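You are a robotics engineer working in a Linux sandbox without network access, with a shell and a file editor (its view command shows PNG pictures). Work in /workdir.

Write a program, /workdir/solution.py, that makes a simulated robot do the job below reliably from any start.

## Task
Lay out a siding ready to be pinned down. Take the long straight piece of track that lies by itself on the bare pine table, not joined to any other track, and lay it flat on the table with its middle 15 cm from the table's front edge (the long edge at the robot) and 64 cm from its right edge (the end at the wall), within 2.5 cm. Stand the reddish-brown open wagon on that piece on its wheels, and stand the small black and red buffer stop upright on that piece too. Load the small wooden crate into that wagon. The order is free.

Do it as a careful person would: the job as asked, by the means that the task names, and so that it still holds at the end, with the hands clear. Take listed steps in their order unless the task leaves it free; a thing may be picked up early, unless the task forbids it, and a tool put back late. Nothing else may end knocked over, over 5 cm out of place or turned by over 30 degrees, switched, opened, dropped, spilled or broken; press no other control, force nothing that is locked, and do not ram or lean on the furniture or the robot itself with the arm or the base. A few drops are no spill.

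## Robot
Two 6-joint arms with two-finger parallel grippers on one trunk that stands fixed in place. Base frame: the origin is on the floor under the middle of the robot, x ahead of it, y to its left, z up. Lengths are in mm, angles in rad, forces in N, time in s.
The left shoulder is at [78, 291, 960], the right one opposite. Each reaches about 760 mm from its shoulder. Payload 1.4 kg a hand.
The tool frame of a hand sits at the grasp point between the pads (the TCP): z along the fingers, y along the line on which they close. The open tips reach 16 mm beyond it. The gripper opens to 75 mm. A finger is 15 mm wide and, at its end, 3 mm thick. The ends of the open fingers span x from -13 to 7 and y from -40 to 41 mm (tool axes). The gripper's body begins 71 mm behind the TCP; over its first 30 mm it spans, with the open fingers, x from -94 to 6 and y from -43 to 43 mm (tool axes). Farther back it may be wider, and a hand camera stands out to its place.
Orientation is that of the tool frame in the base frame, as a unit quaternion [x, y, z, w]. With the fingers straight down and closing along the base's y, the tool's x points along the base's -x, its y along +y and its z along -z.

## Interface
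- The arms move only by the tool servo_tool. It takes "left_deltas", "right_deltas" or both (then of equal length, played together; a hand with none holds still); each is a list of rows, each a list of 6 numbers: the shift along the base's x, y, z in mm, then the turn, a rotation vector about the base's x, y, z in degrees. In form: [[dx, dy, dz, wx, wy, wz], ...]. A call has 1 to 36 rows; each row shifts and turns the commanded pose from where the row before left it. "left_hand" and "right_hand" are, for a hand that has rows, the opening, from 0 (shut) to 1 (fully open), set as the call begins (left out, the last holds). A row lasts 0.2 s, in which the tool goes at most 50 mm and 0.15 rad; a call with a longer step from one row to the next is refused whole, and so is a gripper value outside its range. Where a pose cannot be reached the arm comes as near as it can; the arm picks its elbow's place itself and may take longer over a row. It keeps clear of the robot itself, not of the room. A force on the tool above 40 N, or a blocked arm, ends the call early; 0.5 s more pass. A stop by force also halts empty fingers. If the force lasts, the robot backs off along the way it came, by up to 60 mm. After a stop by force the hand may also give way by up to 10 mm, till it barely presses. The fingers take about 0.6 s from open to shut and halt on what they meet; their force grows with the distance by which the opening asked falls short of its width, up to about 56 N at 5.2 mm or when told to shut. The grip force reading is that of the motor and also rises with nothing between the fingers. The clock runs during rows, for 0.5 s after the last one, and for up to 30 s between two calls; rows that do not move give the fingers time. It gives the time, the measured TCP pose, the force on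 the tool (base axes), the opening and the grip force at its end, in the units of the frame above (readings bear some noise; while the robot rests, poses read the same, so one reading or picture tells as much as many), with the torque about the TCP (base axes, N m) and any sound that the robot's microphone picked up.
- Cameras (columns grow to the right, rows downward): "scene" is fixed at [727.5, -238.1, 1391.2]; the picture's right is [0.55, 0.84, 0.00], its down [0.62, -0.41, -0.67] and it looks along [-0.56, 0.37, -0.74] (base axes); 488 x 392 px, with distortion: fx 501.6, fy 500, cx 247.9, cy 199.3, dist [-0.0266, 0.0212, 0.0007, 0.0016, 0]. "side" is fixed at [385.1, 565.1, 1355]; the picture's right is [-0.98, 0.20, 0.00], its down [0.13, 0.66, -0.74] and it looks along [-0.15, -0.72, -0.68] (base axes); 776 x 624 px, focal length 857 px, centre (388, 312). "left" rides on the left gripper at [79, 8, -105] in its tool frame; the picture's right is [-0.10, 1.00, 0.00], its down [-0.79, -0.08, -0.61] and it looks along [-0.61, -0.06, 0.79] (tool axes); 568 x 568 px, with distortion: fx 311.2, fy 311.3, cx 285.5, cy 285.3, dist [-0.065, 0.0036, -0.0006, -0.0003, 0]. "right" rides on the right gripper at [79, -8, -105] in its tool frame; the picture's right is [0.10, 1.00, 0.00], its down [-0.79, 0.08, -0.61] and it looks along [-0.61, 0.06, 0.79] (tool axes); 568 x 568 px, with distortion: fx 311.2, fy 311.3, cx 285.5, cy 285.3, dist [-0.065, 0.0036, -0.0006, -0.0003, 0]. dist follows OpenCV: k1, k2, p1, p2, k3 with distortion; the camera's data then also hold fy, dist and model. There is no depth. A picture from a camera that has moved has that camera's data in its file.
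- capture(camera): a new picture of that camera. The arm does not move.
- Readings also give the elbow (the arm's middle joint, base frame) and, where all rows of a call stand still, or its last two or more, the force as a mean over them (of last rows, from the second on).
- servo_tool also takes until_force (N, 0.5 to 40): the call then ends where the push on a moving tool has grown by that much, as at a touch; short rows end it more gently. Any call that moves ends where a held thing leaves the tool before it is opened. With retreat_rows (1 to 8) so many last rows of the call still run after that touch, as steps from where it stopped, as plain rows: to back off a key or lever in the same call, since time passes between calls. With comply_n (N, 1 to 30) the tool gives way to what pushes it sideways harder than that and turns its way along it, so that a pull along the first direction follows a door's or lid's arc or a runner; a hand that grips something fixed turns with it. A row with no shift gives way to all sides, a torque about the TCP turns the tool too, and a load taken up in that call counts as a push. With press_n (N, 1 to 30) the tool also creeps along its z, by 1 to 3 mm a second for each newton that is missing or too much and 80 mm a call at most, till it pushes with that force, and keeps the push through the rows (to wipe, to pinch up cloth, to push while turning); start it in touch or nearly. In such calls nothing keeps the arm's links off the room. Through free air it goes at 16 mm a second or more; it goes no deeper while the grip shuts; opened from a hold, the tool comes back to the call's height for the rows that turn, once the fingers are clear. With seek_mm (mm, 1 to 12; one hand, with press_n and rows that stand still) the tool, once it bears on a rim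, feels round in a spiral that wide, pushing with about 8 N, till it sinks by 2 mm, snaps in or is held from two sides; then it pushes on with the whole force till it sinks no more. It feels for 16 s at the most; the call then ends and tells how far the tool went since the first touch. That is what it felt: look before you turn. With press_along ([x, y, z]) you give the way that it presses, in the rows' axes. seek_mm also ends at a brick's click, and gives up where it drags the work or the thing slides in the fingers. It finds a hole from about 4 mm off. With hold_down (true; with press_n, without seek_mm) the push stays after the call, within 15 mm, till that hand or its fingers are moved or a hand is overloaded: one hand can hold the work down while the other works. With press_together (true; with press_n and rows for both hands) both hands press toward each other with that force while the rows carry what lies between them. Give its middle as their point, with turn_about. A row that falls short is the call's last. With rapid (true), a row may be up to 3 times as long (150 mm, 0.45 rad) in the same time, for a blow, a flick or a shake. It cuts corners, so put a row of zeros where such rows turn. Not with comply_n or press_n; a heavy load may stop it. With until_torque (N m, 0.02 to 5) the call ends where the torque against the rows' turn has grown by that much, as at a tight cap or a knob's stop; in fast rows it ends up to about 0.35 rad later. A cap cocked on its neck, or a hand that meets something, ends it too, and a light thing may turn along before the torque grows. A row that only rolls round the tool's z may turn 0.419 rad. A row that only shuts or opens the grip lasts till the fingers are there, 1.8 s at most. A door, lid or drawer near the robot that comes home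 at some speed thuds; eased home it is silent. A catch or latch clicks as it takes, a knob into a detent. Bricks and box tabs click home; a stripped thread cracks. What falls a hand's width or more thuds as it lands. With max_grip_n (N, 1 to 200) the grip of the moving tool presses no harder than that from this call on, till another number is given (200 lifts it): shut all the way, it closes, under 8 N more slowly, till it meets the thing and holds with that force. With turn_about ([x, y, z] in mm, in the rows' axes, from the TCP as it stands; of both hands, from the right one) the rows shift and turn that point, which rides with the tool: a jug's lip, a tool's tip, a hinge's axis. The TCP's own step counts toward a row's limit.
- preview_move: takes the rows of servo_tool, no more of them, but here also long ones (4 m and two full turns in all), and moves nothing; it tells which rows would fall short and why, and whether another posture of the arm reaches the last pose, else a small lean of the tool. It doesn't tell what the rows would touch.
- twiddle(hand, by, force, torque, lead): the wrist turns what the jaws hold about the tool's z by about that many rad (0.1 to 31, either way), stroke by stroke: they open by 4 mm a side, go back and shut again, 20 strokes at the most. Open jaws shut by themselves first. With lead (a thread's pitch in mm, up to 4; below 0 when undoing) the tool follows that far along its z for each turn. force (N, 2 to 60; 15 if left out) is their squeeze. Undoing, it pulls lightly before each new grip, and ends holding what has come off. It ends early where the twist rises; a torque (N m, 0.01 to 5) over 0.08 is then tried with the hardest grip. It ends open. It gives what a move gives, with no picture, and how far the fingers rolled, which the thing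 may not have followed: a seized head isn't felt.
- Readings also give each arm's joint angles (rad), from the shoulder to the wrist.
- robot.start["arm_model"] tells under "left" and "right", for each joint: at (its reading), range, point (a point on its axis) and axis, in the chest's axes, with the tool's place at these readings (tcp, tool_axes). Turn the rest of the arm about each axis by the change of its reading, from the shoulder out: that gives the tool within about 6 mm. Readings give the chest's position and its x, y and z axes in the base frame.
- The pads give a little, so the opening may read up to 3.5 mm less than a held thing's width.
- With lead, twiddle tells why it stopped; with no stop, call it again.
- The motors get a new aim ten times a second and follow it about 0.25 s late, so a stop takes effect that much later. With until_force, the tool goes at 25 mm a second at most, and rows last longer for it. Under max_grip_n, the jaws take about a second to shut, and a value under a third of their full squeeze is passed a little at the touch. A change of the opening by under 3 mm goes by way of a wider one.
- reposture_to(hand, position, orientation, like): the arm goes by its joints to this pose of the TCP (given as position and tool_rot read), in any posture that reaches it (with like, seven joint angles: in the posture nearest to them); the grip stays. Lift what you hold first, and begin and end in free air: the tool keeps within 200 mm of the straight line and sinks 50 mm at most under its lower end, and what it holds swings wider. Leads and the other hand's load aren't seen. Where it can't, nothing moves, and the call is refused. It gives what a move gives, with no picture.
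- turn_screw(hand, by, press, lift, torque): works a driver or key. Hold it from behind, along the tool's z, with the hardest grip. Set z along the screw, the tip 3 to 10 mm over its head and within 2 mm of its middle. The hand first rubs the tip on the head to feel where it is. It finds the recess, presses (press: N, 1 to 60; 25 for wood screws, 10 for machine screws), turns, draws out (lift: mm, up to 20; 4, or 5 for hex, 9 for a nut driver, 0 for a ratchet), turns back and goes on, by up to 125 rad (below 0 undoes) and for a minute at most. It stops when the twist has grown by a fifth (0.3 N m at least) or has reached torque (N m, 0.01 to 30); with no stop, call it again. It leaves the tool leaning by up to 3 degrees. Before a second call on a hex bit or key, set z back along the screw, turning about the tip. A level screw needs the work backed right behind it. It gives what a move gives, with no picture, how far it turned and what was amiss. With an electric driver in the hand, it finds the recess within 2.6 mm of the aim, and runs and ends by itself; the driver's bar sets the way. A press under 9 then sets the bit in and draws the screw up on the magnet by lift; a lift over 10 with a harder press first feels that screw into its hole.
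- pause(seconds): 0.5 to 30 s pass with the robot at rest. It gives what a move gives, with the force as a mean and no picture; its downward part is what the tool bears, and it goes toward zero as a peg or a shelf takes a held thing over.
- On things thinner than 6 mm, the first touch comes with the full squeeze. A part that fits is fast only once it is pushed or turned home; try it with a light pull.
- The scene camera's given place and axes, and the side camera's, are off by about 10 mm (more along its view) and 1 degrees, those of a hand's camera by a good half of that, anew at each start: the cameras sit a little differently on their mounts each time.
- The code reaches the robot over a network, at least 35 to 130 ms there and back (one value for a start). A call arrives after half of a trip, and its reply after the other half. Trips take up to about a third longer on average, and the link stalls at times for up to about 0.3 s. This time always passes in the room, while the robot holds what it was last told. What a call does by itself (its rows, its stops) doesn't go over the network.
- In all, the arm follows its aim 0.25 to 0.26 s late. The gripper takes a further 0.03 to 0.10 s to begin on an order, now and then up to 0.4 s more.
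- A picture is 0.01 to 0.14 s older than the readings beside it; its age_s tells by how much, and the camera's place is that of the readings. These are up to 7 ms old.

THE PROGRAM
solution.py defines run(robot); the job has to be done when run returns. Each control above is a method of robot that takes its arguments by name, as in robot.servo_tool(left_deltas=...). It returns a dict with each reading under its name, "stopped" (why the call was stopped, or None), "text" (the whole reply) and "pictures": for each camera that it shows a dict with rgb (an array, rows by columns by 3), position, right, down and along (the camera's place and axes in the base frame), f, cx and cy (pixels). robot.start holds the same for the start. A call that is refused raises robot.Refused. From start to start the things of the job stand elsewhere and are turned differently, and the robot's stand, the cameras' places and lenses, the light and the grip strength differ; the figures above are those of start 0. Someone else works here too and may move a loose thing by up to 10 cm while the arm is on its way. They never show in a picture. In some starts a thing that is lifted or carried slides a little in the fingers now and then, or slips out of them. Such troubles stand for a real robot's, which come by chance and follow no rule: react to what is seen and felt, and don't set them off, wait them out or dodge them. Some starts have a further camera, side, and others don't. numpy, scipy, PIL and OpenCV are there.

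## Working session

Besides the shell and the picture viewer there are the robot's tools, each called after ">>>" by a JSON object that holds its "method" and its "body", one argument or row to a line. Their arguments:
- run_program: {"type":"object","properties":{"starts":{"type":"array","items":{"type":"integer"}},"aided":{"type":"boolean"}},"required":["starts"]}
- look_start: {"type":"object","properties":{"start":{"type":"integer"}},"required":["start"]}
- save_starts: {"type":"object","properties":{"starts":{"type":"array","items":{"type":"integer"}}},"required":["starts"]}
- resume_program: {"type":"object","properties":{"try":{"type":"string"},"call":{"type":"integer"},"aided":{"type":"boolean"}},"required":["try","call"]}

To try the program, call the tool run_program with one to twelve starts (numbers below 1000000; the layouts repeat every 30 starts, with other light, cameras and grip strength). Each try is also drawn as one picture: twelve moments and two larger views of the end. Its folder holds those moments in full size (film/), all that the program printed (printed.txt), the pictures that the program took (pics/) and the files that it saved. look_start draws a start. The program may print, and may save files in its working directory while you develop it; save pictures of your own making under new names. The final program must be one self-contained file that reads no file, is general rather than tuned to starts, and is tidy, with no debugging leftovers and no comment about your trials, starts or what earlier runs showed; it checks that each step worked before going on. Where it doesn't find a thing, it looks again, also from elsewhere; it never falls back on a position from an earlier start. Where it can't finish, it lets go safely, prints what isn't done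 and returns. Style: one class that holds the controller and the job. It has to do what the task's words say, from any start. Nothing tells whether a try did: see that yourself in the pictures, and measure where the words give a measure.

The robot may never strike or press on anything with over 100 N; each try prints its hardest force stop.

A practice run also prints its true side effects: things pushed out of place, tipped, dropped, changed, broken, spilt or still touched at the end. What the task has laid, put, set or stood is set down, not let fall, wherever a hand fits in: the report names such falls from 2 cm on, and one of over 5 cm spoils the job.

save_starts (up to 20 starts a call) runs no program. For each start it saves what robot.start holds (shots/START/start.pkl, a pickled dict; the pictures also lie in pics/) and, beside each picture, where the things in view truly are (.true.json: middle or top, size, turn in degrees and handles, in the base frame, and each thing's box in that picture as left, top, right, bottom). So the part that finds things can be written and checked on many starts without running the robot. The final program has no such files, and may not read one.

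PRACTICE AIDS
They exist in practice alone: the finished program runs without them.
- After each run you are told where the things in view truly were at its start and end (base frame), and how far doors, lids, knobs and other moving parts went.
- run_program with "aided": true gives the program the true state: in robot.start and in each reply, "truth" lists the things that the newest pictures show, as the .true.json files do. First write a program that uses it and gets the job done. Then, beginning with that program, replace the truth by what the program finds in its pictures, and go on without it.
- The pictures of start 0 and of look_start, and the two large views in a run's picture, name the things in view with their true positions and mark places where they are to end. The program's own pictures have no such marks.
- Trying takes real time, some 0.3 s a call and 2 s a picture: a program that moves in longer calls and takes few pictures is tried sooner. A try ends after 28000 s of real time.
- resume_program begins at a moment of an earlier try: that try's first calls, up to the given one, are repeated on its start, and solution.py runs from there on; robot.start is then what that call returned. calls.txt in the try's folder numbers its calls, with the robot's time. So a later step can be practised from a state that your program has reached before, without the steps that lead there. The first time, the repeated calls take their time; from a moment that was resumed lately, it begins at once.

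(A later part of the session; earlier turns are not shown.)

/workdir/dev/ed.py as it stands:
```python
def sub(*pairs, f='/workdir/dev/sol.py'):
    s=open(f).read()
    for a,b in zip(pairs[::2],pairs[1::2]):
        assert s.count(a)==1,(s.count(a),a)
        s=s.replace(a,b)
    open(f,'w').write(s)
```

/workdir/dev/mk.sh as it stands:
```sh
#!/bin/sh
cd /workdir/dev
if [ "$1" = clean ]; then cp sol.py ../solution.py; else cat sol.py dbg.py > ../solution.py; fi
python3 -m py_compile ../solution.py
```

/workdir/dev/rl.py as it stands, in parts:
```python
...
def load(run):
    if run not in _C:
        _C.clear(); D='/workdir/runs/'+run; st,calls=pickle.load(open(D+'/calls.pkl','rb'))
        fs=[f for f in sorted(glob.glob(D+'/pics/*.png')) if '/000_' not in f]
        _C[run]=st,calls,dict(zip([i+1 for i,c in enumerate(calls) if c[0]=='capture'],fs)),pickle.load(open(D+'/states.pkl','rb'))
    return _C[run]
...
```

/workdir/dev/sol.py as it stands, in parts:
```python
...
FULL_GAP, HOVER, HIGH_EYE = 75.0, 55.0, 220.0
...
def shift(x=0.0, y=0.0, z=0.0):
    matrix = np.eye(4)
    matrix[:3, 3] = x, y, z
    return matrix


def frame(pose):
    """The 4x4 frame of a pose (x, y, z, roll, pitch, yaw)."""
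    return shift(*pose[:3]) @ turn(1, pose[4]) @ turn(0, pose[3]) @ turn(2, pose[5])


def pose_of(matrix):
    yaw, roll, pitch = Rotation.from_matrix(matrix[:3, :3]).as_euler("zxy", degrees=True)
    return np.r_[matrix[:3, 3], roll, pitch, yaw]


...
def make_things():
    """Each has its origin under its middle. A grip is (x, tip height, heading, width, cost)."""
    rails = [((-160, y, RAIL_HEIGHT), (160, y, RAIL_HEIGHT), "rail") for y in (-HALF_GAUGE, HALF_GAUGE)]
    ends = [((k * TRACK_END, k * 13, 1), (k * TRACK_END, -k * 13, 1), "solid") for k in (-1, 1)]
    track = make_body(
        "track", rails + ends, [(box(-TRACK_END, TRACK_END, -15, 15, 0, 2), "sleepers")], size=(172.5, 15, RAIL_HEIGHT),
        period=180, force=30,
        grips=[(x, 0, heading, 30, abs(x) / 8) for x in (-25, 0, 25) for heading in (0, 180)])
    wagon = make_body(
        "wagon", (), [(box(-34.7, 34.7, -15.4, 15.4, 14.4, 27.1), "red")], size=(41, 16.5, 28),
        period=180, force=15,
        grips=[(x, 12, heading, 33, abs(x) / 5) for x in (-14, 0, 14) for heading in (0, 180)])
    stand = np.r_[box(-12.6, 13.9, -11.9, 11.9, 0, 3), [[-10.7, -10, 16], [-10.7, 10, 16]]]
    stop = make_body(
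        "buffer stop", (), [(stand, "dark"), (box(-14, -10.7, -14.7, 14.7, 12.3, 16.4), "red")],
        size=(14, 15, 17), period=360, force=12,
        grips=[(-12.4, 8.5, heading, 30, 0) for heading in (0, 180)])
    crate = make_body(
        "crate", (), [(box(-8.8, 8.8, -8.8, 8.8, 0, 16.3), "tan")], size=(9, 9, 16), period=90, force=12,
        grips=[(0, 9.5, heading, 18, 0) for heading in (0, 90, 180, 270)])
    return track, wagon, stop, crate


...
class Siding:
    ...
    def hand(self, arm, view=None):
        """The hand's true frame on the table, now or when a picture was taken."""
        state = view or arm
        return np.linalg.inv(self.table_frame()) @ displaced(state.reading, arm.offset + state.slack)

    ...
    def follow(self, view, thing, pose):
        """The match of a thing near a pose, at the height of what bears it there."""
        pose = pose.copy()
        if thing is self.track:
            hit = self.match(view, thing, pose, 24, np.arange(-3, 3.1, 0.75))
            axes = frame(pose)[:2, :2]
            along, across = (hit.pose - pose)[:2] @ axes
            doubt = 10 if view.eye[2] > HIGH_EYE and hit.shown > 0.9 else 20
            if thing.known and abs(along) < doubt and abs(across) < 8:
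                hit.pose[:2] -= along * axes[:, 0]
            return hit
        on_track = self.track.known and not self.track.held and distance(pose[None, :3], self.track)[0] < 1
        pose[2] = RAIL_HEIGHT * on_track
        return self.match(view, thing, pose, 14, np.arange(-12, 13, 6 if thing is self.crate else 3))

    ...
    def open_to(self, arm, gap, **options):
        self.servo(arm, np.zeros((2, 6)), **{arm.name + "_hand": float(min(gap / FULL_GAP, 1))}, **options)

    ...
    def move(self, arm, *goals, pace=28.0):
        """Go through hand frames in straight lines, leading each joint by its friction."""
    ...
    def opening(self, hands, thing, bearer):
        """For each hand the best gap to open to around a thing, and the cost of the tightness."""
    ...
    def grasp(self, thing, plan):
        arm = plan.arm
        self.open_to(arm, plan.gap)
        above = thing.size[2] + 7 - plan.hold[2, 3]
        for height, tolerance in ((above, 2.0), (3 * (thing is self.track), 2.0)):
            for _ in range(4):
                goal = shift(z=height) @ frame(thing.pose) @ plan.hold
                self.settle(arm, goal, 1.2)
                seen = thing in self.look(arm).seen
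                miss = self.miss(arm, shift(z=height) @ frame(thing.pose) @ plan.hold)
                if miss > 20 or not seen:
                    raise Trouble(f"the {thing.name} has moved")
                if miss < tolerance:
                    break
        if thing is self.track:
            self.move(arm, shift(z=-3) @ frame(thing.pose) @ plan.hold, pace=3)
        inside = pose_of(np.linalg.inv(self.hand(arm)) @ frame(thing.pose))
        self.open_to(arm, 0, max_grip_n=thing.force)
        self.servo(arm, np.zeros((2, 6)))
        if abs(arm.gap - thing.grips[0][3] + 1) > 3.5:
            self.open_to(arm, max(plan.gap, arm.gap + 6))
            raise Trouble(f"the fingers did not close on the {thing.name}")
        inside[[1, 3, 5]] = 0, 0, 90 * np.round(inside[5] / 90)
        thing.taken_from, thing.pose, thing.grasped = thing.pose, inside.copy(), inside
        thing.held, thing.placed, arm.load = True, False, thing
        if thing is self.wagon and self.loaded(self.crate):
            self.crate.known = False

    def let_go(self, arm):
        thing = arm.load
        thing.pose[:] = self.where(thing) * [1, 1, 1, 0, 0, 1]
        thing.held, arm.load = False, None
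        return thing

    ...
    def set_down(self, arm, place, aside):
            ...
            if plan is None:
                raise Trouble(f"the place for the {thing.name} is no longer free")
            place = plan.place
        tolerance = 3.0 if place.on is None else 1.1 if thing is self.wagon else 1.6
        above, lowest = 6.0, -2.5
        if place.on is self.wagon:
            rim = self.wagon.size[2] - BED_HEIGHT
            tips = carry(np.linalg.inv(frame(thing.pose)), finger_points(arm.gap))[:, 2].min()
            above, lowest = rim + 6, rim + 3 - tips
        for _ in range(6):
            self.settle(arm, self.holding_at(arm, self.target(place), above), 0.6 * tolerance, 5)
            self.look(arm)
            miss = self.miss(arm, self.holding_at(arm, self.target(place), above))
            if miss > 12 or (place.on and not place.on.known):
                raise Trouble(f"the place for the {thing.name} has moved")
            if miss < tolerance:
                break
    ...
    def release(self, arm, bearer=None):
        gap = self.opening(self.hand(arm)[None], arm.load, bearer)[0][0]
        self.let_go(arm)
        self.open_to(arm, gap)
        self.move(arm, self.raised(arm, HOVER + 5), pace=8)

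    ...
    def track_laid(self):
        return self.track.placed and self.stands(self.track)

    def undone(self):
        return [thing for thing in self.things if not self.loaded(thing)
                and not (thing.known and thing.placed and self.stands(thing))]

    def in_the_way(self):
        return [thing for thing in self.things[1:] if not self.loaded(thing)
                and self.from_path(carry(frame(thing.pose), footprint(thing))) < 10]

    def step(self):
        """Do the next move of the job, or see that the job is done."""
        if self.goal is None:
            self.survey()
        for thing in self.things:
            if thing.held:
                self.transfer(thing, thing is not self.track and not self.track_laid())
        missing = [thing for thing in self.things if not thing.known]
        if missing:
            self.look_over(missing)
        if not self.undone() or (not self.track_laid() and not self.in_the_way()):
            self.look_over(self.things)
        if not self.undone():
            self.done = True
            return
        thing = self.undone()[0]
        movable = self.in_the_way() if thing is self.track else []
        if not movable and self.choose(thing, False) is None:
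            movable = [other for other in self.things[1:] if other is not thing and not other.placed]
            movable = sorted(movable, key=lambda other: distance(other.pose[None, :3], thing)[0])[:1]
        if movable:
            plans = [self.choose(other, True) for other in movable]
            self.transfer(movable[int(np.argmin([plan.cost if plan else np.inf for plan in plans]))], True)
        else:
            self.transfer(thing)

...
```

View /workdir/m.png

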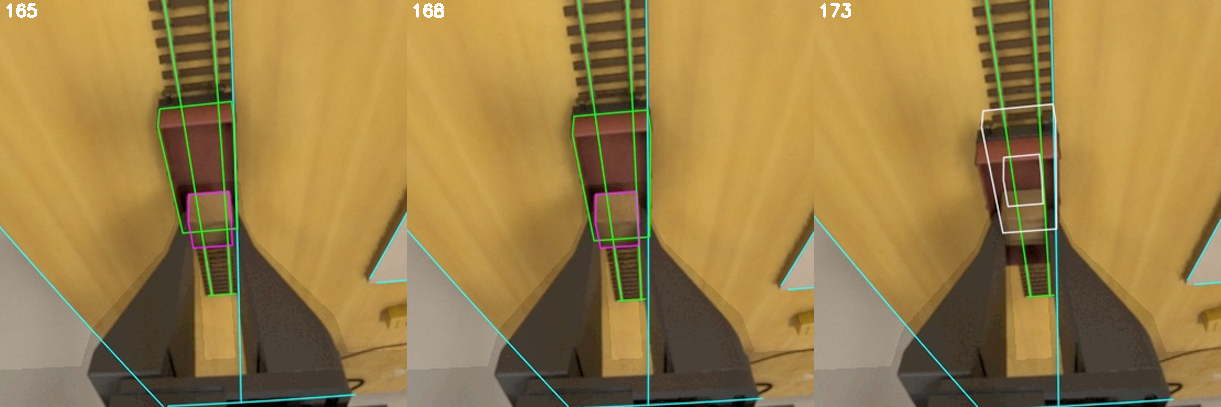

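```bash
cd /workdir/runs && grep -v settle 016_start9/log.txt | cut -c1-230 | awk '$1<190' | sed -n 1,75p; for r in 016_* 014_*; do grep -B3 -A2 'release' $r/log.txt | grep -E 'T crate rel' | tail -2 | head -1 | sed -E 's/.*(tip [^ ]+ [^ ]+ [^ ]+).*(at\([^)]*\)).*(T .*)/\1 \2 \3/'; done
```

```text
 10    23s chart True table -44.7 142.9 seam/board/end/right 163.8 274.5 507.8 995.3 ['tr', 'wa', 'bu', 'cr'] off -0.7 0.7 2.3 -1.1 -0.4 -2.9 | 0.5 -0.5 1.0 -0.2 1.0 0.7
 23    52s chart True table -45.2 144.7 seam/board/end/right 163.6 274.3 505.4 991.9 ['tr', 'wa', 'bu', 'cr'] off -0.1 1.3 1.8 -1.0 -0.5 -3.3 | -0.5 -0.7 0.9 -0.2 1.0 0.4
 23    52s TRANSFER wagon aside
 25    71s   look l tip 405.0 194.0 58.3  tr(320.2 68.2 0.1) wa(404.6 197.5 12.8) cr(416.8 246.5 5.6) f54p108b100b56r11t100w94c37 T 
 25    71s grasp wagon left cost 5.3 hold 0.0 0.0 15.2 0.0 -32.0 0.0 gap 53.0 to None 321.9 219.6 0.0 0.0 0.0 0.0
 28    74s   look l tip 405.2 197.5 36.1  tr(320.2 67.7 0.3) wa(405.7 197.8 13.3) cr(417.5 246.7 7.4) f54p85b89b58t76w87c34 T 
 30    76s   look l tip 403.9 197.8 13.3  tr(320.2 67.3 0.5) wa(406.7 198.1 12.0) cr(417.7 248.2 18.2) f46p85b65b46t59w69c16 T 
 32    80s   held gap 32.4 -4.6 0.0 -12.8 0.0 31.7 -0.0
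 34    82s   look l tip 400.0 199.4 36.9  tr(320.2 67.7 0.3) cr(416.5 248.9 24.6) HELD(-0.9 0.1 7.3 0.0 1.2 -0.1) at(398.1 199.1 29.4 -0.3 1.9 13.4) f54p91b93b64t78c13 T wagon rel 78.5 129.4 44.0 yaw 13 tilt 1
 36    85s   look l tip 326.8 219.4 41.9  tr(320.2 68.3 0.3) HELD(-0.9 0.1 7.3 0.1 1.2 -0.1) at(325.1 219.6 34.4 0.3 -0.4 0.0) f64p102b100b63t60 T wagon rel 3.5 149.2 49.0 yaw 0 tilt 2
 39    88s   look l tip 323.8 220.8 12.9  tr(320.2 68.0 0.4) HELD(-0.9 0.1 7.3 0.1 1.3 -0.1) at(322.2 220.9 5.4 0.1 -0.3 -0.0) f59p107b112b45t66 T wagon rel 0.7 150.6 20.0 yaw 0 tilt 2
 40    90s   release at 324.4 219.5 2.3 -0.1 -0.6 0.1 F [-0.8, 1.0, 2.4]
 44    95s   look l tip 322.8 220.5 53.4  tr(320.2 68.4 0.3) wa(327.3 221.1 0.3) cr(420.4 246.4 11.6) f54p115b100b50r25t86w80c13 T 
 44    95s DONE wagon placed False rel 7.9 152.7 0.0 0.0 0.0 -0.0 goal 351.9 150.0 T wagon rel 2.8 151.3 16.0 yaw 0 tilt 0
 44    95s look_over ['track', 'wagon', 'buffer stop', 'crate']
 46    99s   look l tip 220.5 127.8 164.4  tr(320.2 68.9 0.0) wa(322.4 220.3 -0.1) f109p116b97b22t194w39 T 
 49   110s   look r tip 392.6 130.2 162.5  tr(320.2 69.0 0.0) wa(322.4 220.2 -0.3) cr(415.6 245.8 4.7) f94p132b91b51t152w87c24 T 
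 51   114s   look r tip 86.6 130.4 158.1  tr(320.2 69.4 0.2) wa(321.4 220.2 0.9) bu(121.8 173.6 110.1) cr(410.8 244.7 16.9) f48p119b107t116w30b52c11 T 
 51   114s TRANSFER track 
 53   118s   look r tip 317.4 71.2 58.1  tr(320.2 69.1 -0.0) wa(323.3 221.1 0.0) cr(415.8 246.7 10.1) f89p104b47b24t252w95c22 T 
 53   118s grasp track right cost 0.0 hold 0.0 0.0 0.0 0.0 0.0 0.0 gap 50.0 to None 351.9 150.0 0.0 0.0 0.0 -0.0
 58   123s   look r tip 319.9 68.3 11.8  wa(324.5 221.6 0.1) cr(415.7 246.3 15.3) f105p116b14w50c17 T 
 58   123s TROUBLE the track has moved
 60   127s look_over ['track', 'wagon', 'buffer stop', 'crate']
 62   130s   look r tip 222.4 128.3 160.4  tr(243.9 102.7 -0.0) wa(323.4 220.3 0.4) bu(123.7 173.3 110.3) f94p117b106b25t196w41b41 T 
 64   133s   look r tip 388.7 130.8 161.7  tr(243.9 103.0 -0.1) wa(324.0 220.3 0.3) cr(415.7 246.1 2.9) f94p133b92b52t102w95c23 T 
 64   133s TRANSFER track 
 66   137s   look r tip 248.6 103.2 54.0  tr(243.9 102.6 -0.0) wa(322.9 221.1 0.2) f100p109b59b14t247w40 T 
 66   137s grasp track right cost 0.0 hold 0.0 0.0 0.0 0.0 0.0 0.0 gap 50.0 to None 351.9 150.0 0.0 0.0 0.0 -0.0
 72   144s   look r tip 243.5 103.9 12.9  tr(243.9 102.5 -0.1) wa(323.7 221.5 0.5) f119p95b41b14t265w40 T 
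 76   147s   look r tip 243.8 103.3 2.6  tr(243.9 102.6 -0.1) wa(324.2 222.0 1.0) f99p99b15b14t264w37 T 
 79   152s   held gap 29.2 0.9 0.0 -1.8 0.0 -0.1 -0.0
 82   154s   look r tip 243.8 103.7 21.5  wa(323.2 221.5 0.1) HELD(0.0 0.0 -0.4 -0.0 0.5 -0.3) at(244.7 103.8 19.2 0.4 0.2 -0.0) f129p101b50b14w58 T track rel 0.0 0.0 21.0 yaw 0 tilt 1
 84   157s   look r tip 350.9 152.6 23.8  wa(325.9 221.8 -0.2) cr(418.0 246.8 6.3) HELD(0.0 0.0 -0.4 -0.0 0.4 -0.3) at(351.8 152.6 21.6 0.1 -0.3 -0.2) f57b94b14w125c31 T track rel -0.0 0.0 24.0 yaw 0 tilt 1
 87   160s   look r tip 351.4 150.6 8.2  wa(325.2 222.0 -0.2) cr(417.4 247.4 14.5) HELD(-0.0 0.0 -0.4 -0.0 0.6 -0.3) at(352.3 150.7 6.0 0.2 0.2 -0.1) f39b76b14w141c25 T track rel -0.0 0.0 9.0 yaw 0 tilt 1
 88   162s   release at 350.7 148.6 -0.6 -0.2 0.3 -0.0 F [-3.9, -1.8, 2.9]
 91   168s look_over ['track']
 93   170s   look r tip 224.0 128.4 162.3  tr(350.7 146.8 0.2) wa(323.5 220.1 -0.2) bu(123.8 173.3 110.3) f94p28b106b25t160w45b35 T 
 93   170s DONE track placed True rel -0.0 0.0 0.0 0.0 0.0 -0.0 goal 351.9 150.0 T track rel -0.0 0.0 2.0 yaw 0 tilt 0
 93   170s TRANSFER wagon 
 96   182s   look l tip 325.8 222.8 55.5  tr(350.7 147.2 0.3) wa(324.4 221.0 0.4) cr(417.4 245.8 -0.9) f45p13b101b32t214w90c24 T 
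 96   182s grasp wagon left cost 2.1 hold 0.0 0.0 13.7 0.0 -16.0 0.0 gap 53.0 to track 0.0 0.0 5.2 0.0 0.0 0.0
100   188s   look l tip 324.9 219.9 33.3  tr(350.7 146.8 0.3) wa(324.6 220.6 0.6) cr(417.2 245.5 -1.9) f49b94b31t224w105c28 T 
103   190s   look l tip 322.9 219.9 11.6  tr(350.7 147.0 0.2) wa(324.8 220.9 0.5) cr(418.3 245.0 2.6) f43b96b26t214w81c12 T 
105   194s   held gap 32.2 -1.2 0.0 -11.6 0.0 15.3 -0.0
108   197s   look l tip 326.4 221.6 31.6  tr(350.7 147.0 0.2) HELD(-3.4 0.1 2.9 0.1 1.3 -0.5) at(324.3 221.6 21.9 -0.0 1.3 0.1) f55b98b42t237 T wagon rel -19.1 74.2 36.0 yaw 0 tilt 0
110   199s   look l tip 351.0 147.5 32.7  cr(415.7 246.6 2.2) HELD(-3.5 0.1 3.0 0.0 1.3 -0.5) at(349.0 147.5 23.1 -0.2 -0.2 0.0) f74b70b38c34 T wagon rel 6.4 0.7 37.0 yaw 0 tilt 1
112   201s   look l tip 352.7 147.3 20.9  cr(415.7 246.7 2.9) HELD(-3.4 0.1 2.9 0.0 1.3 -0.4) at(350.9 147.3 11.2 0.1 -0.4 0.3) f69b63b37c35 T wagon rel 8.5 0.0 25.0 yaw 0 tilt 1
113   203s   release at 355.1 147.1 7.6 0.0 -0.8 0.3 F [-5.1, 4.4, 2.1]
117   207s   look l tip 351.9 145.7 49.7  tr(350.7 146.9 0.1) wa(357.3 147.3 0.5) cr(415.4 246.4 6.0) f72p14b73b28t110w86c28 T 
117   207s DONE wagon placed True rel 6.6 0.3 5.2 0.0 0.0 0.3 goal 351.9 150.0 T wagon rel 12.7 0.0 21.0 yaw 0 tilt 0
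117   207s TRANSFER buffer stop 
119   212s   look l tip 129.1 161.4 60.3  tr(350.7 147.1 0.1) wa(354.1 147.3 1.2) bu(119.0 172.8 110.1) f60p95b49t78w34b96 T 
119   212s grasp buffer stop left cost 0.6 hold -12.4 0.0 8.5 0.0 0.0 180.0 gap 50.0 to track -140.0 0.0 5.2 0.0 0.0 180.0
122   218s   look l tip 122.4 161.5 22.7  tr(350.7 147.1 0.2) bu(118.7 172.7 110.4) f21p89b29t93b109 T 
125   221s   look l tip 122.5 160.3 7.9  tr(329.1 147.3 0.2) bu(118.9 172.8 110.3) f14p83b14t95b104 T 
127   225s   held gap 29.2 -13.0 0.0 -7.9 0.0 -0.2 180.0
129   226s   look l tip 122.7 160.6 27.4  tr(329.1 147.3 0.2) HELD(1.3 0.4 0.9 0.4 1.3 -1.0) at(119.1 171.8 20.5 1.4 -0.1 109.0) f25p81b29t122 T stop rel -220.6 25.5 30.0 yaw -72 tilt 1
131   231s   look l tip 200.8 144.9 26.9  tr(329.1 145.7 -0.6) HELD(1.1 0.3 1.7 0.4 0.3 -1.0) at(189.0 145.0 20.3 0.2 -1.4 -179.9) f85p42b78t49 T stop rel -154.9 -2.1 29.0 yaw -1 tilt 2
135   234s   look l tip 201.9 148.1 17.5  HELD(-2.8 0.5 5.4 0.0 0.8 -0.4) at(186.1 148.4 15.0 -0.3 0.3 -179.9) f72p45b69 T stop rel -153.4 2.1 20.0 yaw -1 tilt 1
137   236s   look l tip 203.6 148.1 13.6  HELD(-2.1 0.4 3.8 0.1 0.2 -0.4) at(188.5 148.6 9.4 0.2 -0.3 179.5) f67p42b64 T stop rel -152.0 2.1 16.0 yaw -2 tilt 1
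139   237s   look l tip 204.2 147.6 14.2  HELD(-3.6 0.6 4.3 0.0 -1.1 -0.5) at(187.6 148.2 10.6 -0.1 -1.3 179.3) f71p42b64 T stop rel -151.3 1.4 17.0 yaw -2 tilt 1
140   239s   release at 189.7 147.5 7.0 0.0 -0.1 179.4 F [-2.8, 3.9, 2.2]
144   244s   look l tip 204.5 146.0 54.4  tr(329.1 146.7 0.2) wa(350.3 146.0 -1.6) bu(193.2 147.8 180.0) f91p39b108t60w17b66 T 
144   244s DONE buffer stop placed True rel -135.9 1.5 5.2 0.0 0.0 179.8 goal 351.9 150.0 T stop rel -149.9 1.4 13.0 yaw -2 tilt 4
144   244s TRANSFER buffer stop aside
146   248s   look l tip 207.2 146.7 56.3  tr(329.1 146.9 0.1) wa(356.6 147.7 0.5) bu(193.2 148.0 180.4) f89p36b109t64w31b69 T 
146   248s grasp buffer stop left cost 1.0 hold -12.4 0.0 8.5 0.0 0.0 180.0 gap 50.0 to None 201.9 219.6 0.0 0.0 0.0 180.0
150   254s   look l tip 205.2 148.3 28.0  tr(329.1 146.6 0.0) bu(193.9 148.0 180.6) f77p39b82t62b57 T 
152   256s   look l tip 206.6 148.2 14.9  tr(329.1 147.1 0.6) bu(194.0 147.9 180.7) f70p43b66t66b65 T 
154   259s   held gap 29.2 -12.6 0.0 -9.7 0.0 -0.1 -180.0
156   260s   look l tip 203.1 148.6 23.6  tr(329.1 146.7 0.3) HELD(1.4 -0.1 1.8 -0.1 1.5 -0.2) at(191.8 148.4 15.8 0.0 2.2 -179.2) f76p43b81t54 T stop rel -150.6 2.1 24.0 yaw -2 tilt 4
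158   263s   look l tip 215.7 220.2 31.8  tr(329.1 147.4 0.4) HELD(2.0 -0.2 0.4 -0.1 2.9 -0.4) at(205.5 220.0 22.1 -0.1 0.6 179.7) f36p37b101t110 T stop rel -137.9 72.8 32.0 yaw -3 tilt 5
160   265s   look l tip 212.8 219.9 16.4  tr(329.1 147.1 0.3) HELD(1.9 -0.1 0.5 -0.1 3.1 -0.3) at(202.6 219.7 6.5 -0.1 -0.2 -179.8) f27p44b103t110 T stop rel -141.4 72.1 16.0 yaw -2 tilt 5
161   267s   release at 202.4 219.9 0.0 0.1 -0.3 179.8 F [0.3, -0.1, 3.1]
tip 254.0 146.7 50.0 at(254.4 146.7 40.2 0.0 -0.2 0.2) T crate rel 2.1 -2.1 47.0 yaw 0 tilt 0
tip 270.2 152.3 52.2 at(270.3 152.2 40.3 -0.3 -0.2 -89.7) T crate rel -10.6 -0.7 47.0 yaw -90 tilt 1
tip 306.0 145.4 51.9 at(306.9 145.3 39.0 -0.1 0.2 0.6) T crate rel -2.1 -0.7 47.0 yaw -89 tilt 1
tip 257.7 148.8 53.9 at(258.4 148.8 40.5 0.1 -0.5 92.3) T crate rel 5.7 0.0 52.0 yaw -87 tilt 1
tip 308.4 151.0 52.7 at(309.3 151.1 39.8 0.2 -0.2 -89.1) T crate rel -46.7 0.0 47.0 yaw 1 tilt 0
tip 251.5 150.7 48.9 at(253.0 150.7 39.0 -0.0 -0.3 -0.2) T crate rel -0.0 1.4 47.0 yaw -90 tilt 1
tip 332.1 152.6 52.3 at(330.5 152.7 39.7 0.1 0.1 -90.2) T crate rel -4.2 -1.4 48.0 yaw -90 tilt 1
tip 352.9 146.8 52.2 at(353.4 146.8 41.3 0.0 -0.3 0.4) T crate rel 8.5 -0.1 51.0 yaw 89 tilt 1
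tip 359.7 151.0 51.4 at(359.4 150.9 38.3 -0.4 0.2 -89.4) T crate rel -2.1 -0.7 50.0 yaw -90 tilt 1
tip 374.1 149.5 50.4 at(373.0 149.5 39.8 0.1 0.2 91.0) T crate rel 0.7 0.7 50.0 yaw -1 tilt 0
tip 263.7 151.7 49.9 at(263.5 151.7 40.3 0.0 -0.3 0.2) T crate rel -43.8 0.0 50.0 yaw -89 tilt 1
tip 315.9 146.7 53.9 at(314.7 146.7 40.5 -0.1 -0.1 -89.9) T crate rel -1.4 -1.4 54.0 yaw 0 tilt 0
tip 362.4 149.2 49.2 at(364.7 149.1 38.5 -0.3 -0.1 -0.8) T crate rel 9.2 0.7 49.0 yaw 0 tilt 1
```

```bash
cd /workdir/dev && cat > g.py <<'EOF'
import pickle,sys,glob,numpy as np
np.set_printoptions(precision=1,suppress=True,linewidth=220)
for r in sorted(glob.glob('../runs/%s_*'%sys.argv[1])):
    st,calls=pickle.load(open(r+'/calls.pkl','rb')); prev={}
    log={int(l.split()[0]):l for l in open(r+'/log.txt') if 'HELD' in l}
    for i,(n,kw,rep) in enumerate(calls):
        if n!='servo_tool': continue
        s='left' if 'left_deltas' in kw else 'right'
        if 'max_grip_n' in kw:
            h=min(k for k in list(log)+[9999] if k>i)
            print(r[-7:],i+1,s[0],'gap',calls[i+1][2][s+'_finger_gap'],'close d',np.array(rep[s+'_position'])-prev[s],np.array(calls[i+1][2][s+'_position'])-prev[s],log.get(h,'HELD()').split('HELD')[1].split(')')[0])
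        prev[s]=np.array(rep[s+'_position'])
EOF
python3 g.py 016
```

```text
_start0 31 l gap 32.6 close d [-0.9  0.9 -2.2] [-0.9  0.9 -2.3] (0.1 -0.1 4.5 -0.1 0.4 -0.4
_start0 52 l gap 17.5 close d [-1.8  1.  -4.4] [-1.8  0.9 -4.4] (0.0 0.0 0.0 0.0 0.0 0.0
_start0 79 l gap 29.3 close d [ 0.5 -1.  -0.1] [ 0.5 -1.  -0.1] (0.0 0.1 0.4 -0.0 1.1 -0.2
_start0 107 l gap 32.4 close d [-0.6  1.3 -1.7] [-0.5  1.3 -1.7] (0.9 0.0 2.5 -0.1 -0.0 -0.6
_start0 133 l gap 29.3 close d [-0.9  0.2 -2.1] [-0.9  0.2 -2.1] (0.5 -0.3 3.2 0.1 0.6 -0.5
_start0 160 l gap 17.5 close d [-0.6 -0.7 -0.4] [-0.7 -0.7 -0.4] (0.0 0.0 0.0 0.0 0.0 0.0
start10 32 l gap 29.3 close d [-1.2  1.3 -0.8] [-1.3  1.3 -0.8] (-0.1 -0.6 0.3 -0.6 3.5 1.1
start10 55 l gap 32.1 close d [-0.5  0.8 -1.3] [-0.5  0.8 -1.3] (-0.5 -0.2 2.9 0.1 -0.0 -0.2
start10 83 r gap 29.4 close d [ 1.7  2.4 -0.2] [ 1.7  2.4 -0.2] (-0.0 -0.0 -0.0 0.0 1.1 0.0
start10 115 l gap 32.5 close d [-1.   0.3  0.5] [-1.   0.3  0.6] (-0.5 0.0 2.2 0.2 0.6 -0.0
start10 159 l gap 29.3 close d [-2.   0.6 -0.6] [-2.   0.6 -0.6] (0.6 0.7 0.4 0.8 2.8 -1.5
start10 199 r gap 17.3 close d [0.2 0.4 1.2] [0.3 0.4 1.2] (0.0 0.0 0.0 0.0 0.0 0.0
start11 31 l gap 32.4 close d [-0.1  0.9 -1.1] [-0.1  0.9 -1.1] (-0.8 0.2 1.4 -0.1 0.3 0.4
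start11 56 l gap 17.1 close d [ 2.6 -2.1  0.5] [ 2.6 -2.1  0.5] (0.0 0.0 0.0 0.0 0.0 0.0
start11 84 r gap 29.4 close d [-0.8 -0.6  0.1] [-0.8 -0.6  0.1] (0.0 0.0 -0.2 -0.0 0.2 -0.2
start11 108 l gap 32.4 close d [-1.2 -0.5 -2.7] [-1.2 -0.5 -2.7] (1.8 -0.1 3.8 0.2 0.5 -0.1
start11 138 l gap 32.4 close d [ 0.5 -1.  -0.6] [ 0.5 -1.  -0.6] (-1.8 -0.1 2.5 0.1 0.7 0.1
start11 170 l gap 29.4 close d [ 0.4 -1.   0.7] [ 0.8 -0.6  0.5] (-0.7 0.2 0.6 0.2 0.1 0.2
start11 192 l gap 17.4 close d [ 1.7 -1.  -0.7] [ 1.7 -1.  -0.8] (0.0 0.0 0.0 0.0 0.0 0.0
start12 31 l gap 29.2 close d [-0.3  0.3 -0.1] [-0.3  0.3 -0.1] (-0.4 -0.3 0.9 0.1 -1.3 -0.0
start12 53 l gap 32.2 close d [ 0.1  0.4 -1.2] [ 0.1  0.4 -1.2] (-0.4 0.1 3.0 -0.3 0.4 0.2
start12 81 l gap 29.5 close d [ 0.1 -1.7 -0.3] [ 0.1 -1.7 -0.3] (-0.0 -0.1 0.3 0.0 0.8 -0.1
start12 105 l gap 32.5 close d [-0.7 -0.1 -2.7] [-0.7 -0.1 -2.7] (0.1 -0.0 3.8 -0.1 0.4 0.1
start12 127 l gap 29.2 close d [-1.4  1.9 -3.2] [-1.4  1.9 -3.2] (2.7 -0.1 3.8 0.0 -1.6 0.3
start12 149 l gap 17.5 close d [ 0.1  1.5 -4.2] [ 0.1  1.5 -4.2] (0.0 0.0 0.0 0.0 0.0 0.0
_start3 31 l gap 29.5 close d [-1.3  0.8 -2.4] [-1.3  0.8 -2.5] (0.4 -0.5 2.6 -0.4 3.6 0.9
_start3 53 l gap 32.4 close d [-0.3 -0.1 -0.9] [-0.3 -0.2 -0.9] (-1.3 -0.0 3.7 -0.2 0.6 0.0
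_start3 76 r gap 17.6 close d [-2.1 -0.3 -2.6] [-2.1 -0.3 -2.7] (0.0 0.0 0.0 0.0 0.0 0.0
_start3 104 r gap 29.5 close d [-0.1  0.   0. ] [-0.1  0.   0. ] (0.0 0.1 0.3 -0.0 0.4 -0.2
_start3 130 l gap 32.4 close d [-0.2  0.3 -0.4] [-0.1  0.3 -0.4] (-0.4 0.2 1.5 -0.1 0.6 -0.3
_start3 155 l gap 29.2 close d [-2.1  1.1 -2.2] [-2.1  1.1 -2.2] (2.9 -0.3 1.4 0.0 3.8 0.0
_start3 191 r gap 17.3 close d [ 0.   0.2 -0.3] [ 0.   0.1 -0.3] (0.0 0.0 0.0 0.0 0.0 0.0
_start6 31 l gap 32.7 close d [-2.3  1.3 -3. ] [-2.3  1.3 -3. ] (0.7 -0.2 5.3 -0.0 -0.0 -0.4
_start6 51 l gap 29.3 close d [-1.3  1.3 -1. ] [-1.3  1.3 -1. ] (1.0 -0.1 3.1 -0.3 -0.8 -0.1
_start6 73 l gap 17.5 close d [-1.4  0.8 -2. ] [-1.3  0.8 -2. ] (0.0 0.0 0.0 0.0 0.0 0.0
_start6 105 l gap 29.3 close d [ 0.2 -0.8  0.2] [ 0.2 -0.8  0.2] (0.0 -0.0 0.3 0.0 1.0 0.1
_start6 127 l gap 32.7 close d [-0.4  0.1 -0.9] [-0.4  0.1 -1. ] (0.4 -0.0 1.4 -0.1 0.0 0.1
_start6 147 l gap 29.6 close d [-1.8  0.6 -2. ] [-1.8  0.6 -2. ] (2.5 -0.1 1.7 0.1 -1.2 -0.1
_start6 169 l gap 17.5 close d [ 1.1 -0.3 -1.1] [ 1.  -0.3 -1.2] (0.0 0.0 0.0 0.0 0.0 0.0
_start7 33 l gap 29.4 close d [ 0.7  0.3 -0.2] [ 0.7  0.3 -0.3] (-0.8 -0.3 1.4 -0.1 0.0 -0.5
_start7 69 l gap 32.2 close d [-0.2  1.3 -0.6] [-0.2  1.4 -0.6] (-0.9 0.2 2.8 0.4 0.7 -0.2
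_start7 99 r gap 17.2 close d [-0.2  0.5 -1.1] [-0.2  0.5 -1.2] (0.0 0.0 0.0 0.0 0.0 0.0
_start7 122 r gap 29.4 close d [-2.6 -1.4 -0.1] [-2.6 -1.4 -0.1] (0.0 0.0 0.0 -0.0 0.0 -0.3
_start7 147 l gap 32.2 close d [ 0.2 -1.2  0.4] [ 0.2 -1.2  0.4] (-2.2 0.2 3.1 0.2 0.9 -0.4
_start7 174 l gap 29.2 close d [-0.8  0.  -1.4] [-0.8  0.  -1.4] (0.7 -0.4 2.6 -0.2 -0.1 -0.4
_start7 206 r gap 17.4 close d [ 0.8  0.3 -0.8] [ 0.8  0.3 -0.8] (0.0 0.0 0.0 0.0 0.0 0.0
_start9 31 l gap 32.4 close d [-0.1  0.9 -3.9] [-0.1  0.9 -3.9] (-0.9 0.1 7.3 0.0 1.2 -0.1
_start9 78 r gap 29.2 close d [-0.9 -1.3 -0.2] [-0.9 -1.3 -0.2] (0.0 0.0 -0.4 -0.0 0.5 -0.3
_start9 104 l gap 32.2 close d [ 1.7 -0.8  0. ] [ 1.7 -0.8  0. ] (-3.4 0.1 2.9 0.1 1.3 -0.5
_start9 126 l gap 29.2 close d [-1.3  1.8 -1.8] [-1.2  1.8 -1.8] (1.3 0.4 0.9 0.4 1.3 -1.0
_start9 153 l gap 29.2 close d [-1.4  1.1 -2.3] [-1.1  1.5 -2.2] (1.4 -0.1 1.8 -0.1 1.5 -0.2
_start9 176 r gap 32.4 close d [ 1.2  0.  -3. ] [ 1.2  0.  -3. ] (-2.2 0.1 5.4 -0.0 0.6 -0.2
_start9 199 r gap 32.4 close d [-0.2  0.6 -0.7] [-0.2  0.6 -0.7] (-0.9 -0.0 3.0 0.0 0.4 -0.0
_start9 234 l gap 29.4 close d [-0.1  1.  -1.2] [-0.1  1.  -1.2] (0.7 0.3 0.7 0.3 2.6 -0.8
_start9 277 l gap 17.5 close d [-1.5 -0.3 -2.7] [-1.5 -0.3 -2.6] (0.0 0.0 0.0 0.0 0.0 0.0
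```

```bash
cd /workdir/dev && cat > p.py <<'EOF'
from ed import sub
sub('''        inside = pose_of(np.linalg.inv(self.hand(arm)) @ frame(thing.pose))
        self.open_to(arm, 0, max_grip_n=thing.force)''','''        self.open_to(arm, 0, max_grip_n=thing.force)''',
'''        inside[[1, 3, 5]] = 0, 0,''','''        inside = pose_of(np.linalg.inv(self.hand(arm)) @ frame(thing.pose))
        inside[[1, 3, 5]] = 0, 0,''',
"grips=[(0, 9.5, heading, 18, 0)","grips=[(0, 10.3, heading, 18, 0)",
"above, lowest = rim + 6, rim + 3 - tips","above, lowest = rim + 7, rim + 5.5 - tips",
'''        gap = self.opening(self.hand(arm)[None], arm.load, bearer)[0][0]
        self.let_go(arm)
        self.open_to(arm, gap)
''','''        """Open the fingers and rise. Fingers caught between the wagon's walls first go a little up."""
        gap = self.opening(self.hand(arm)[None], arm.load, bearer)[0][0]
        self.open_to(arm, gap)
        for _ in range(3):
            if bearer is self.wagon and arm.gap < gap - 1:
                self.open_to(arm, 0)
                self.move(arm, shift(z=4) @ self.hand(arm), pace=2.5)
                self.open_to(arm, gap)
        self.let_go(arm)
''',
"doubt = 10 if view.eye[2] > HIGH_EYE and hit.shown > 0.9 else 20","doubt = 10 if view.eye[2] > HIGH_EYE and hit.shown > 0.9 else 30",
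"        if not self.undone() or (not self.track_laid() and not self.in_the_way()):","        if not self.undone() or (not self.track_laid() and (self.track.placed or not self.in_the_way())):",
)
EOF
python3 p.py && ./mk.sh && python3 - <<'EOF'
import pickle,glob,numpy as np
for r in sorted(glob.glob('../runs/01[46]_*')):
    st,calls=pickle.load(open(r+'/calls.pkl','rb')); o=[]
    for n,kw,rep in calls:
        for s in ('left','right'):
            if kw.get(s+'_hand',0)>0: o.append(rep[s+'_finger_gap']-75*kw[s+'_hand'])
    print(r[-7:],np.round(min(o),1),np.round(max(o),1),end=' | ')
EOF
```

```text
_start1 -0.5 1.4 | _start2 -0.6 2.0 | _start4 -0.5 1.4 | _start5 -0.6 1.0 | _start8 -0.5 1.5 | _start0 -55.3 0.9 | start10 -0.4 1.1 | start11 -0.6 3.1 | start12 -0.5 1.0 | _start3 -0.2 1.5 | _start6 -0.5 2.3 | _start7 -0.1 1.0 | _start9 -0.1 1.3 | 
```

```bash
cd /workdir/dev && sed -i 's/arm.gap < gap - 1:/arm.gap < gap - 2:/' sol.py && ./mk.sh
```

```text
(no output)
```

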